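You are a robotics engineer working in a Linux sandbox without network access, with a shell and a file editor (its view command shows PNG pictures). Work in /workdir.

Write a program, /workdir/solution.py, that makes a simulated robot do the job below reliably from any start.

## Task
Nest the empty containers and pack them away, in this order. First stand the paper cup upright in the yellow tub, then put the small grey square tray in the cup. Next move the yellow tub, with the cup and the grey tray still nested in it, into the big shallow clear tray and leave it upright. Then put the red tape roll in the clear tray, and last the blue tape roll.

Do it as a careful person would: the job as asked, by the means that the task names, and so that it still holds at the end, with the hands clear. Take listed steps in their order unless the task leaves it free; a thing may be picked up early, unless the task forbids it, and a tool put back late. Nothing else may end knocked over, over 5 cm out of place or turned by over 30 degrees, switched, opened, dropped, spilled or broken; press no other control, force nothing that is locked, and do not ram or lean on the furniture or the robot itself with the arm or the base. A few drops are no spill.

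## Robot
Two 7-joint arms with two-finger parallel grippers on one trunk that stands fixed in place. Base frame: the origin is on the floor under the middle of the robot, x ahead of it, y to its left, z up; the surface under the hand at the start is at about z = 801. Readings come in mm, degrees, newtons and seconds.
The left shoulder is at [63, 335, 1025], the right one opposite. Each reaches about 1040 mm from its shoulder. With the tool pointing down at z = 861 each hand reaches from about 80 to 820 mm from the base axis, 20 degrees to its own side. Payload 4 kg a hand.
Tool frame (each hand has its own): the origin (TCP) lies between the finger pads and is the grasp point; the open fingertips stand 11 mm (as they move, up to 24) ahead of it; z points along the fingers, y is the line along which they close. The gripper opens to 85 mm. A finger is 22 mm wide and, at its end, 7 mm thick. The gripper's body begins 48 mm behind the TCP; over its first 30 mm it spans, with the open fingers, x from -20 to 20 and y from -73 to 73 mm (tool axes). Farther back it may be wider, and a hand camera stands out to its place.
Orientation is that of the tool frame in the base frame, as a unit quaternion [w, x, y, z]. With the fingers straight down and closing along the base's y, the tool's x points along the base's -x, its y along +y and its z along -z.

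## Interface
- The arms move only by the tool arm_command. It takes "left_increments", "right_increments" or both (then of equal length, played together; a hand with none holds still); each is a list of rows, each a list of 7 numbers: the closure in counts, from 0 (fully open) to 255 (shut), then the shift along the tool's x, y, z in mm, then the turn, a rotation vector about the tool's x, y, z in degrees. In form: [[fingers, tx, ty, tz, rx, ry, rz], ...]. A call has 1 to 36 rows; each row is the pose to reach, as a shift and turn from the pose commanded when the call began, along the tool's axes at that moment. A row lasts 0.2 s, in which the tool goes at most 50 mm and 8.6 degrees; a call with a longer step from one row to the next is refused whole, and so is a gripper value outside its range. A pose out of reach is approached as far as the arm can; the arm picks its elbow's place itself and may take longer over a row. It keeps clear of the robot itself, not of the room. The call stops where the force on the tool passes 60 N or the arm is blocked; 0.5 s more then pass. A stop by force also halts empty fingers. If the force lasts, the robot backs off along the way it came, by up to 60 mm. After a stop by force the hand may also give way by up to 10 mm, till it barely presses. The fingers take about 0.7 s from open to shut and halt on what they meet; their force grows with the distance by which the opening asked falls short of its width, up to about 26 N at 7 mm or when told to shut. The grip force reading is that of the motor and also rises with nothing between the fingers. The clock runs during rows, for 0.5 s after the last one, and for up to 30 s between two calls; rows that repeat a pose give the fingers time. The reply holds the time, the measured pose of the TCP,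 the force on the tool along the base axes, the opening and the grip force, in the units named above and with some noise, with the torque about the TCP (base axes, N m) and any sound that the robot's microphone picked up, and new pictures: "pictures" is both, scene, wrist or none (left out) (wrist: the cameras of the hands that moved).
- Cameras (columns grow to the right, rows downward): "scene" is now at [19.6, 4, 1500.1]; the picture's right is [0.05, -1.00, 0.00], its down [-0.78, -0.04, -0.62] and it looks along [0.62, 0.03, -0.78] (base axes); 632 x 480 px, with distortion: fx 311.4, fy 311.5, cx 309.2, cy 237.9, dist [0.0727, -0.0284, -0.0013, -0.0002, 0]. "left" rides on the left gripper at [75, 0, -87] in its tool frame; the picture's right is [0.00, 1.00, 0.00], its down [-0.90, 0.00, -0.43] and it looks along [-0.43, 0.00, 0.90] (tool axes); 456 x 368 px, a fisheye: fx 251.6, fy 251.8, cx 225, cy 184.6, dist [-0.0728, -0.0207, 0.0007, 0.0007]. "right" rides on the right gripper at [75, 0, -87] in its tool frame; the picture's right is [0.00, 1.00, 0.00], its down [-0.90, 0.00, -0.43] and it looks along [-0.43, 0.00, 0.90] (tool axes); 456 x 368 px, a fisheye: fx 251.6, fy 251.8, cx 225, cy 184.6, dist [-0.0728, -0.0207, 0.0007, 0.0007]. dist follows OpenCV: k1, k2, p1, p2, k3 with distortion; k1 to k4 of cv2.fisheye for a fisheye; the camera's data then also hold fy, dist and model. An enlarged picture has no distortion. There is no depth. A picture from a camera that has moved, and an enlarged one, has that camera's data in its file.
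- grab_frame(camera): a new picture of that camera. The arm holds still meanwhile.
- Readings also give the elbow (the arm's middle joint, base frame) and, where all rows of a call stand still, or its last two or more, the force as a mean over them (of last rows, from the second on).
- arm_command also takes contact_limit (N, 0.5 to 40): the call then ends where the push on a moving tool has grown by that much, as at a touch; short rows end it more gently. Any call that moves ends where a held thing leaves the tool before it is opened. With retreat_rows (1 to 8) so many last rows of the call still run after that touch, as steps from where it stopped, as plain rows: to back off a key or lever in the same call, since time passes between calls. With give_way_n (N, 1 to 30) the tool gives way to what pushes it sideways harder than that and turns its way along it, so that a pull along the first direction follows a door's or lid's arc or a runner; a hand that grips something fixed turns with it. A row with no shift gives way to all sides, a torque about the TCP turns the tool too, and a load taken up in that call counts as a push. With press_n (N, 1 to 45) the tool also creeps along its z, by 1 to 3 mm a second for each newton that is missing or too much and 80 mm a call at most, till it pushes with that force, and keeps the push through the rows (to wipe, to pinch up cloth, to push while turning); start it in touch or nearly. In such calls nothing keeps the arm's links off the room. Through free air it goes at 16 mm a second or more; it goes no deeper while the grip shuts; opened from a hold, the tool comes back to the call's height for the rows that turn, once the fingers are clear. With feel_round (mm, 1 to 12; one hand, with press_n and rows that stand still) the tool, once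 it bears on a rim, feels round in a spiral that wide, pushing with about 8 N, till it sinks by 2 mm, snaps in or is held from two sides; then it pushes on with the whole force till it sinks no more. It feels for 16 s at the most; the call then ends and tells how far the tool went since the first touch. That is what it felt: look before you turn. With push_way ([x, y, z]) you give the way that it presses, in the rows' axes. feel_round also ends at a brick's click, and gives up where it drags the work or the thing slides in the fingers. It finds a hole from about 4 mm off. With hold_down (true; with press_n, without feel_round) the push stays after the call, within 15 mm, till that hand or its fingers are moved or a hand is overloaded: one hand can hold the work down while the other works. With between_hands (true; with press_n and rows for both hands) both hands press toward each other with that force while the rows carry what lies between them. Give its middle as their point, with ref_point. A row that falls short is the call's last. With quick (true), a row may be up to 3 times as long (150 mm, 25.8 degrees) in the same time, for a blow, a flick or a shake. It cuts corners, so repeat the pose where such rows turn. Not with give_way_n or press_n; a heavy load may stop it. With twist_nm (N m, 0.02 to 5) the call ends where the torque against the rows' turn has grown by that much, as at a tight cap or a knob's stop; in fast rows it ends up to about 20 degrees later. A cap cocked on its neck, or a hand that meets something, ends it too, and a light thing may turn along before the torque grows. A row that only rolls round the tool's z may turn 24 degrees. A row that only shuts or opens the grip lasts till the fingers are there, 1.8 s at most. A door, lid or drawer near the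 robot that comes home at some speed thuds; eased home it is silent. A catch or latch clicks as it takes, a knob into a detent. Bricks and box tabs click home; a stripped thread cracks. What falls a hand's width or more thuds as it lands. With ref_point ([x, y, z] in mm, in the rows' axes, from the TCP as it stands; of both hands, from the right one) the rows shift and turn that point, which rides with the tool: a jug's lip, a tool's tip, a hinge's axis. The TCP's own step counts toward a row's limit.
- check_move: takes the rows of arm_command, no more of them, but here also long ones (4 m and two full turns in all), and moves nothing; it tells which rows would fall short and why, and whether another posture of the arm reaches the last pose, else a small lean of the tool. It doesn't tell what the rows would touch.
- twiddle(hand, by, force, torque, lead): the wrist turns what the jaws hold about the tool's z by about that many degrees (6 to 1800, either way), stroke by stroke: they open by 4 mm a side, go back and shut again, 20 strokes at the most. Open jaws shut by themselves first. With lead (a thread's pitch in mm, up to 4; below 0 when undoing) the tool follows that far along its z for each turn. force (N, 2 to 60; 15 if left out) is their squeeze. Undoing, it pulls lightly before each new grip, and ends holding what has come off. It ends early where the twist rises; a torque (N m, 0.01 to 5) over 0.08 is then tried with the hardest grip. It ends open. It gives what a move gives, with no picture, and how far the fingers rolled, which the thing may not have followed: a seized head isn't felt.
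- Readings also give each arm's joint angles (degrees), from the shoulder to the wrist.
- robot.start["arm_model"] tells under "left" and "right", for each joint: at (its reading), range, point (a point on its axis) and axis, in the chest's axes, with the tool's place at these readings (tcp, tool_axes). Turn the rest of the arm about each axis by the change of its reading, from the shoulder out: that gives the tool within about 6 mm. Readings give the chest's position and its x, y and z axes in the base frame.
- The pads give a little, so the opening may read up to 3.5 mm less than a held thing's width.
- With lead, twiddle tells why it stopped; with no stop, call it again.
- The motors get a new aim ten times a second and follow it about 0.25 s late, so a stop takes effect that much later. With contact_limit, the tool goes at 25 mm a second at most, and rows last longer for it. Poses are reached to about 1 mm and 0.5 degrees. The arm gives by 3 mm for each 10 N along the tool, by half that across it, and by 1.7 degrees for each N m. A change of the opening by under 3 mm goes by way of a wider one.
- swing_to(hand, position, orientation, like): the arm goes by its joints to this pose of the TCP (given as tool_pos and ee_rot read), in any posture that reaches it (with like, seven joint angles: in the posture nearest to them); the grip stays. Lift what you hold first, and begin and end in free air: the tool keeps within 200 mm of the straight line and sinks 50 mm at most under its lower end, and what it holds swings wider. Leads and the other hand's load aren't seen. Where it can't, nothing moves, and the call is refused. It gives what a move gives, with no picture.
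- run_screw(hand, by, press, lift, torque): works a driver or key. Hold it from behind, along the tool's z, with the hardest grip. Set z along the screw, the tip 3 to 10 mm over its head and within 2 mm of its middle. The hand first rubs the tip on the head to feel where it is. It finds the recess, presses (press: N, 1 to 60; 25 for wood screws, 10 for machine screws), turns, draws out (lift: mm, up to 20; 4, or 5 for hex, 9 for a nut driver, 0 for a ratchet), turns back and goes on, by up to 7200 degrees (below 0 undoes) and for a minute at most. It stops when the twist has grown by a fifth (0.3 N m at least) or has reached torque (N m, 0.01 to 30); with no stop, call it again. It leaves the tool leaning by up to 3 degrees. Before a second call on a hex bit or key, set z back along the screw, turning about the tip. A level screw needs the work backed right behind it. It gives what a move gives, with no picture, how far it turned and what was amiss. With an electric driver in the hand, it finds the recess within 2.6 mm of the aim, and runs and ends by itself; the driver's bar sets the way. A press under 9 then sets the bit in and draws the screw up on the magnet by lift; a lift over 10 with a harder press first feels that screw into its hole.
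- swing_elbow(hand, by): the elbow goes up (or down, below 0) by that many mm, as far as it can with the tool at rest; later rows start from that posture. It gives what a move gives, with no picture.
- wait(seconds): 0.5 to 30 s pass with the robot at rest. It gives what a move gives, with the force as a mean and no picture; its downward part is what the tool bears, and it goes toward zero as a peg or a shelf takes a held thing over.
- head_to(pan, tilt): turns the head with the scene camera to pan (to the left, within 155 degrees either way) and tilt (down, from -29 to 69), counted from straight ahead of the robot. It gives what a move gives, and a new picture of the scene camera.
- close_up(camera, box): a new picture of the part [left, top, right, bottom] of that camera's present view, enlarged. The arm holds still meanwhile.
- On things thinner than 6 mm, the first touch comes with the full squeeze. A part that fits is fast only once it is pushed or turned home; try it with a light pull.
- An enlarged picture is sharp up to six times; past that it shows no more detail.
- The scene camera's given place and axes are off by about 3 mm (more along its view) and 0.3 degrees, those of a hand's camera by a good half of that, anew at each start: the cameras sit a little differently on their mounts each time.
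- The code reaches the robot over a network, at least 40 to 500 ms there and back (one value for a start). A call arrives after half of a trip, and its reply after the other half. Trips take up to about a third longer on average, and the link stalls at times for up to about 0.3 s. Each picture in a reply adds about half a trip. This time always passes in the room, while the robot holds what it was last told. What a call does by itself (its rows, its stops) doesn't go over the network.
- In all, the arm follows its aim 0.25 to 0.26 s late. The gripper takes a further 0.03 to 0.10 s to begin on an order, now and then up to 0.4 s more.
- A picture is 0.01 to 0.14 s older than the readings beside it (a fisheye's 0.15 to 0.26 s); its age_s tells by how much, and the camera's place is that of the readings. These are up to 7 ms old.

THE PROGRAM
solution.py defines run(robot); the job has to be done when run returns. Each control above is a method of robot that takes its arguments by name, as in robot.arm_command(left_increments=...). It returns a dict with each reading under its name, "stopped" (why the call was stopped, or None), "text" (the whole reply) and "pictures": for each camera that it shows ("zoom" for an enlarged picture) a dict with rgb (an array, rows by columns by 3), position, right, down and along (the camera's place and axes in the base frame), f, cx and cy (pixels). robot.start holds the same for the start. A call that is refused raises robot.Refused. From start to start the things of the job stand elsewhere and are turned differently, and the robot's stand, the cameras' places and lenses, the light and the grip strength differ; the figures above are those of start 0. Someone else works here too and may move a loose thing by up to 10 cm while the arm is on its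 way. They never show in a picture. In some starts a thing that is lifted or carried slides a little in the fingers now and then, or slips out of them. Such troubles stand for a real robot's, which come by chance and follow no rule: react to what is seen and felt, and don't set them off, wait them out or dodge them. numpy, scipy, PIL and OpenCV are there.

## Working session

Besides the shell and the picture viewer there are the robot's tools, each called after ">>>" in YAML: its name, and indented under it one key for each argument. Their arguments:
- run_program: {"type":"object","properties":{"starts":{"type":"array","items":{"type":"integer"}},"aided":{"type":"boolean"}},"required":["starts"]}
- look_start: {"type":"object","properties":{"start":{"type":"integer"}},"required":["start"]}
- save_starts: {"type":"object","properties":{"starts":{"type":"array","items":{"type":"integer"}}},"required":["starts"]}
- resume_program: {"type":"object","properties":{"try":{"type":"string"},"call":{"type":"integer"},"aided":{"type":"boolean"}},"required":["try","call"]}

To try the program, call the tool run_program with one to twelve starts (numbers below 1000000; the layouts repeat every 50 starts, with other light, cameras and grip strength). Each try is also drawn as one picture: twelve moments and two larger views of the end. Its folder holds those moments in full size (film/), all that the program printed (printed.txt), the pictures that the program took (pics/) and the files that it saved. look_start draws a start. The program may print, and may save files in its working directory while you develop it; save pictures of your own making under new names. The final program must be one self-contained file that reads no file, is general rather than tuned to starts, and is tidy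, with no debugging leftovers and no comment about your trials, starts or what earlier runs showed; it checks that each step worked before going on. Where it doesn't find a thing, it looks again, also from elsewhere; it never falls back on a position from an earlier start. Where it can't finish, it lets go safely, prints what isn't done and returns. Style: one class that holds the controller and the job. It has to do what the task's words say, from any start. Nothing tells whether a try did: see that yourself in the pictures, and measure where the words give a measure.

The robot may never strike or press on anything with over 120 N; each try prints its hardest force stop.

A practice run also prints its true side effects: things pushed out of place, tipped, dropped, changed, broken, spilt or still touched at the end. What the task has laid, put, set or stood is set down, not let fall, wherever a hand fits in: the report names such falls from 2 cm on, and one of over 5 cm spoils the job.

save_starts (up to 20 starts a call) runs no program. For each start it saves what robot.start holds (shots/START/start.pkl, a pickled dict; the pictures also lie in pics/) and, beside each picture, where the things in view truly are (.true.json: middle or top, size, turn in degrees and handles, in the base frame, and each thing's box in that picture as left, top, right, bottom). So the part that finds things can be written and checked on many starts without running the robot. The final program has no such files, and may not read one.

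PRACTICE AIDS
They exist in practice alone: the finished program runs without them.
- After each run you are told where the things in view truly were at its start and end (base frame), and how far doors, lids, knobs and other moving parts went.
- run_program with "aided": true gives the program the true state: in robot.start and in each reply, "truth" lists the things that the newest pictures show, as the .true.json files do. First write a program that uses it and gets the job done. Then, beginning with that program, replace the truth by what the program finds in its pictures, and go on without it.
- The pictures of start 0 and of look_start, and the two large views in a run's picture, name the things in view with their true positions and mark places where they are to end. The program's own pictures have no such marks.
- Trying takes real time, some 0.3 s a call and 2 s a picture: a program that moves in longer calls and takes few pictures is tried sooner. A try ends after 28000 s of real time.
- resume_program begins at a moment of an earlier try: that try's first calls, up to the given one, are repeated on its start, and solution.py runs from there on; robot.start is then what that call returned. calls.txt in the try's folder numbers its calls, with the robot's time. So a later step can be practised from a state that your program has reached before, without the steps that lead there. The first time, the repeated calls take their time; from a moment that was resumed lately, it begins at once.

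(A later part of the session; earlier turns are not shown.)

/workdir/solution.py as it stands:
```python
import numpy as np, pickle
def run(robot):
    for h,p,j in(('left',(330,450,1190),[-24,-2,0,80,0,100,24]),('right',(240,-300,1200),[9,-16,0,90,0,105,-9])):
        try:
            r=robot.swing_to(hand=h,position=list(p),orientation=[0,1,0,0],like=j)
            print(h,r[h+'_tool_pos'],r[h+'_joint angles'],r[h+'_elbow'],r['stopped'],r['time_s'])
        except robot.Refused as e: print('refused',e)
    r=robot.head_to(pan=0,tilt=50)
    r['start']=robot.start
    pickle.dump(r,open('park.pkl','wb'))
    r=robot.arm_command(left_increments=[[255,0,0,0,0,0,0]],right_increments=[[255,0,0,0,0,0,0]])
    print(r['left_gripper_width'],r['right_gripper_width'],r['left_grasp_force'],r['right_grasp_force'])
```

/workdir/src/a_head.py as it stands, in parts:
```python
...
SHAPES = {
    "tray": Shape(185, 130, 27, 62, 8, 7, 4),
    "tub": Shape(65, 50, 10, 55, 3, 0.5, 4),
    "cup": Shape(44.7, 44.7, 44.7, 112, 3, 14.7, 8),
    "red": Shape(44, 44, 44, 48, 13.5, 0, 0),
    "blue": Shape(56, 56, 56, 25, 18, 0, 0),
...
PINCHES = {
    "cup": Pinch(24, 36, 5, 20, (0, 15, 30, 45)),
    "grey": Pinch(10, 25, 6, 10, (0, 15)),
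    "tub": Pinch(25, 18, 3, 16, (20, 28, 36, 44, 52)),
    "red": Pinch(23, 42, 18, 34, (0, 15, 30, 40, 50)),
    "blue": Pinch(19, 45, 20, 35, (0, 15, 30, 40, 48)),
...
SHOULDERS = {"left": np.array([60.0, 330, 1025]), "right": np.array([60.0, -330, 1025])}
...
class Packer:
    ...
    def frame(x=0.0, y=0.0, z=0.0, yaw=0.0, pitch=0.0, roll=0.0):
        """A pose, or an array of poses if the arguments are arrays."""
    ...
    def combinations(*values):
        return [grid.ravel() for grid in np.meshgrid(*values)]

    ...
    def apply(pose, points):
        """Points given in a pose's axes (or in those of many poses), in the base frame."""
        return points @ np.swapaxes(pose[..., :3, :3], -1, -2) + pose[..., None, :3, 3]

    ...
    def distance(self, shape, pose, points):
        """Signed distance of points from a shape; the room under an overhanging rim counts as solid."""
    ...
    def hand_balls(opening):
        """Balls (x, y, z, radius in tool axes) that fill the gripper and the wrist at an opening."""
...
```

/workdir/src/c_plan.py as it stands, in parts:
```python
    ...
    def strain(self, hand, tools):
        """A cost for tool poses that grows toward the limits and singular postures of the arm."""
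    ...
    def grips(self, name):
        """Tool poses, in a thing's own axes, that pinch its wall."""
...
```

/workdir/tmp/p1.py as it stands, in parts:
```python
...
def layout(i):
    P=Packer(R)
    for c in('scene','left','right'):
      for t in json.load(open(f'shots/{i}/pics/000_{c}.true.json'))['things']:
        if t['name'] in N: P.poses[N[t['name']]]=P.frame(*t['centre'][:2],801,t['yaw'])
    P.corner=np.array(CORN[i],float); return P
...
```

```bash
cd /workdir && cat > tmp/p2.py <<'E'
exec(open('tmp/p1.py').read().split("if __name__")[0])
P=layout(3); P.poses['cup']=P.poses['tub']@P.frame(-16,0,4)
G=P.grips('tub'); side,lean,yaw=P.combinations((-1,1),PINCHES['tub'].leans,(0,90,180,270))
B=P.hand_balls(18)
for g,s,l,y in zip(G,side,lean,yaw):
    T=P.poses['tub']@g; c=P.apply(T,B[:,:3])
    d1=P.distance(SHAPES['tub'],P.poses['tub'],c)-B[:,3]; d2=P.distance(SHAPES['cup'],P.poses['cup'],c)-B[:,3]
    if d2.min()>-8: print(y,s,l,'tub',round(d1.min(),1),B[d1.argmin()],'cup',round(d2.min(),1),B[d2.argmin()],[round(float(P.strain(h,T))) for h in SHOULDERS])
E
python3 tmp/p2.py | sort -n
```

```text
90 -1 20 tub 6.4 [ 0. 16. 11.  8.] cup -2.8 [  7. -51. -51.   7.] [1051, 1063]
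90 -1 28 tub 6.3 [ -8. -12. -10.   4.] cup 2.3 [  7. -43. -38.   7.] [2131, 1077]
90 -1 36 tub 3.8 [-10. -18. -21.   8.] cup 5.1 [  7. -43. -38.   7.] [2179, 1092]
90 -1 44 tub -0.0 [-10. -18. -21.   8.] cup 5.7 [  7. -36. -25.   7.] [2219, 1108]
90 -1 52 tub -2.4 [-10. -18. -21.   8.] cup 4.8 [  7. -36. -25.   7.] [3231, 1123]
180 -1 20 tub 6.4 [ 0. 16. 11.  8.] cup 9.6 [  8. -12.  21.   4.] [1050, 5]
180 -1 28 tub 6.3 [ -8. -12. -10.   4.] cup 7.5 [  8. -12.  21.   4.] [1062, 1027]
180 -1 36 tub 3.8 [-10. -18. -21.   8.] cup 5.1 [  8. -12.  21.   4.] [1077, 1073]
180 -1 44 tub -0.0 [-10. -18. -21.   8.] cup 2.2 [  8. -12.  21.   4.] [1092, 1102]
180 -1 52 tub -2.4 [-10. -18. -21.   8.] cup -1.6 [  8. -12.  21.   4.] [1106, 1102]
180 1 20 tub 6.4 [  0. -16.  11.   8.] cup 9.6 [ 8. 12. 21.  4.] [1055, 10]
180 1 28 tub 6.3 [ -8.  12. -10.   4.] cup 7.5 [ 8. 12. 21.  4.] [1071, 1034]
180 1 36 tub 3.8 [-10.  18. -21.   8.] cup 5.1 [ 8. 12. 21.  4.] [1088, 1082]
180 1 44 tub -0.0 [-10.  18. -21.   8.] cup 2.2 [ 8. 12. 21.  4.] [1104, 1107]
180 1 52 tub -2.4 [-10.  18. -21.   8.] cup -1.6 [ 8. 12. 21.  4.] [1119, 1108]
270 1 20 tub 6.4 [  0. -16.  11.   8.] cup -2.8 [  7.  51. -51.   7.] [1109, 1059]
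270 1 28 tub 6.3 [ -8.  12. -10.   4.] cup 2.3 [  7.  43. -38.   7.] [1109, 1069]
270 1 36 tub 3.8 [-10.  18. -21.   8.] cup 5.1 [  7.  43. -38.   7.] [1109, 1080]
270 1 44 tub -0.0 [-10.  18. -21.   8.] cup 5.7 [  7.  36. -25.   7.] [1112, 1092]
270 1 52 tub -2.4 [-10.  18. -21.   8.] cup 4.8 [  7.  36. -25.   7.] [1130, 1104]
```

```bash
cd /workdir && python3 tmp/ik.py; cat runs/004_start0/solution.py | head -50
```

```text
left [12.8  3.1 18.2 84.4 -1.3 92.6 95.3] pred [14.   3.1 19.5 84.4 -1.4 92.6 95.4] elbow [87.9, 330.2, 1448.1] [  85.4  329.5 1444.9]
left [15.3  3.4 20.  84.1 -0.8 92.9  4.5] pred [16.5  3.4 21.3 84.1 -0.9 92.9  4.6] elbow [87.1, 326.0, 1444.8] [  87.7  327.8 1444.7]
right [25.6 -4.7  8.4 91.8  0.7 92.8 72.6] pred [27.1 -4.8  9.7 91.8  0.8 92.8 72.4] elbow [30.6, -345.3, 1445.6] [  32.4 -350.2 1444.3]
right [ 19.3  -4.4   2.9  91.7   0.   92.8 -16.1] pred [ 20.3  -4.4   3.8  91.7   0.1  92.8 -16.2] elbow [31.7, -342.9, 1445.1] [  31.8 -346.2 1444.4]
right [17.2 17.3  8.4 94.7 -3.  68.2 -8. ] pred [15.2 17.3  5.7 94.6 -2.2 68.2 -8.9] elbow [182.5, -293.2, 1424.8] [ 182.8 -302.2 1426.5]
right [ 14.5  13.1   3.6 135.   -2.    1.6   0.8] pred [ 14.4  13.1   3.5 135.   -1.4   1.6   0.2] elbow [155.6, -310.8, 1434.5] [ 154.1 -311.3 1434.6]
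right [ -7.9  17.1 -23.4 145.  -20.7 -23.7  20. ] pred [ 12.9  15.2   1.9 145.7  -1.3 -22.1  -0. ] elbow [177.1, -352.5, 1425.1] [ 169.  -310.4 1430.9]
right [-11.   -1.9 -22.2 138.  -16.6  -1.3  15.3] pred [-10.5  -1.9 -21.7 138.  -17.7  -1.3  16.4] elbow [42.5, -331.8, 1446.2] [  42.8 -332.7 1445.4]
right [ 29.9  26.4  25.2 101.4 -49.4  13.3  43.1] pred [ -12.4   30.3  -36.2   99.8 -111.3  -20.3  118.4] elbow [227.9, -242.2, 1400.8] [ 262.9 -381.3 1390.1]
right [ 26.2  56.9  35.1  55.4 -47.4  32.2  24.4] pred [ 26.2  56.9  35.2  55.4 -47.5  32.2  24.4] elbow [383.1, -177.2, 1251.3] [ 381.  -179.2 1251.6]
right [ 17.3  77.4  41.2   2.3 -43.9  55.7   4.5] pred [ 17.5  77.2  40.7   2.9 -43.6  55.4   4.8] elbow [454.6, -214.5, 1112.1] [ 454.4 -213.2 1114.1]
right [105.8  33.9  66.4 107.8 -23.3  17.6 -15.1] pred [108.4  37.6  72.9 107.9 -38.9  20.5  -1.1] elbow [3.8, -99.1, 1369.6] [ -13.3  -79.  1354.8]
right [  2.8  30.1 -40.  102.3 -31.4  23.9  72.2] pred [ -3.1  33.7 -50.4 102.1 -14.3  21.4  57.4] elbow [265.6, -327.2, 1388.5] [ 288.3 -350.2 1377.9]
right [-11.3  42.6 -71.5 101.9  35.3  24.4  13.9] pred [  4.3  27.9 -39.1 102.4 -30.5  23.7  71.1] elbow [333.7, -394.5, 1339.0] [ 253.5 -322.2 1398.6]
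right [ 34.9  43.8 -29.1  54.4  19.8  86.  -58.6] pred [ 34.2  44.2 -31.1  54.4  21.2  86.3 -59.4] elbow [298.1, -169.2, 1332.3] [ 304.1 -171.9 1329.1]
right [ -9.8  -4.5 -23.   91.7  -2.   92.3 -13.3] pred [ -9.5  -4.5 -22.7  91.7  -2.   92.3 -13.3] elbow [23.2, -328.0, 1441.9] [  24.1 -329.9 1444.2]
left [  4.9  18.9  19.7 121.1 -81.4  84.6  97.3] pred [  6.1  19.   21.2 121.1 -81.5  85.1  97.4] elbow [195.8, 322.3, 1423.9] [ 199.   320.9 1422. ]
left [  6.9  19.7  22.5 121.4 -81.8  86.3   7.6] pred [  6.7  19.7  22.3 121.4 -81.8  86.2   7.6] elbow [206.3, 320.7, 1420.0] [ 203.6  318.9 1420.2]
import numpy as np, cv2, pickle, time, os
from scipy.spatial.transform import Rotation as Rot
def proj(p, P):
    d=np.asarray(P,float)-p['position']; c=np.array([d@p['right'],d@p['down'],d@p['along']])
    x,y=c[0]/c[2],c[1]/c[2]; k=p['dist']; r2=x*x+y*y; g=1+k[0]*r2+k[1]*r2*r2
    return p['cx']+p['f']*x*g, p['cy']+p['f']*y*g, c[2]
def pose(r,h):
    q=r[h+'_ee_rot']; return np.array(r[h+'_tool_pos']), Rot.from_quat([q[1],q[2],q[3],q[0]]).as_matrix()
def rows(r,h,p,R,g):
    p0,R0=pose(r,h); t=R0.T@(np.array(p)-p0); w=np.degrees(Rot.from_matrix(R0.T@R).as_rotvec())
    n=int(max(np.linalg.norm(t)/45,np.linalg.norm(w)/8))+1
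    return [[g]+list(t*k/n)+list(w*k/n) for k in range(1,n+1)]
def T(l,az=0,roll=0):
    return Rot.from_euler('z',az,degrees=True).as_matrix()@Rot.from_euler('y',-l,degrees=True).as_matrix()@np.diag([1.,-1,-1])@Rot.from_euler('z',roll,degrees=True).as_matrix()
def run(robot):
    s=robot.start; p=s['pictures']['scene']; st={'r':s}
    def mv(h,P,R,g=0,**k):
        t=time.time()
        r=robot.arm_command(**{h+'_increments':rows(st['r'],h,P,R,g)},**k); st['r']=r
        P1,R1=pose(r,h); S=np.array([60,330 if h=='left' else -330,1025]); W=P1-309.5*R1[:,2]; u=(W-S)/np.linalg.norm(W-S)
        up=np.array([0,0,1.])-u*u[2]; up/=np.linalg.norm(up); e=np.array(r[h+'_elbow'])-S
        print(h,P,'err',(P1-P).round(1),np.degrees(Rot.from_matrix(R.T@R1).magnitude()).round(1),'q',r[h+'_joint angles'],'el',r[h+'_elbow'],'swivel',np.degrees(np.arctan2(e@np.cross(up,u),e@up)).round(),'d',np.linalg.norm(W-S).round(),'w',g,r[h+'_gripper_width'],r['stopped'],r['time_s'],round(time.time()-t,1))
    def zoom(P,sz):
        u,v,d=proj(p,P); h=sz*p['f']/d
        robot.close_up(camera='scene',box=[int(u-h*1.3),int(v-h),int(u+h*1.3),int(v+h)])
    mv('left',[400,350,1150],T(0,-90)); mv('left',[400,350,1150],T(0,0))
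    mv('right',[330,-250,1150],T(0,90)); mv('right',[330,-250,1150],T(0,0))
    for g in (40,80,120,160,200,230,255,0): mv('right',[330,-250,1150],T(0,0),g)
    for P,l,az in [([470,-250,1000],0,0),([470,-250,900],30,10),([470,-250,900],45,10),([470,-250,1000],45,10),([700,-200,1000],45,10),([900,-150,950],45,10),([960,-50,950],45,20),([460,100,1000],45,20),([460,100,1000],45,80),([460,100,1000],45,0),([460,100,1000],0,0),([330,-250,1150],0,0)]:
        mv('right',P,T(l,az))
    # profile
    P=np.array([450,100,1100.]); v=P+[0,100,0]-p['position']; v/=np.linalg.norm(v)
    z=np.array([0.2,-1,-0.3]); z-=v*(z@v); z/=np.linalg.norm(z)
    R=np.stack([np.cross(-v,z),-v,z],1)
    mv('left',list(P),R,240); robot.wait(seconds=0.5); zoom(P-R[:,2]*100,130); r=robot.wait(seconds=0.5); print(r['left_tool_pos'],r['left_ee_rot'])
    R=np.stack([v,np.cross(z,v),z],1)
    mv('left',list(P),R,240); robot.wait(seconds=0.5); zoom(P-R[:,2]*100,130); zoom(P-R[:,2]*40,75); r=robot.wait(seconds=0.5); print(r['left_tool_pos'],r['left_ee_rot'])
    mv('left',list(P),R,110); robot.wait(seconds=0.5); zoom(P-R[:,2]*40,75); r=robot.wait(seconds=0.5); print(r['left_tool_pos'],r['left_ee_rot'])
```

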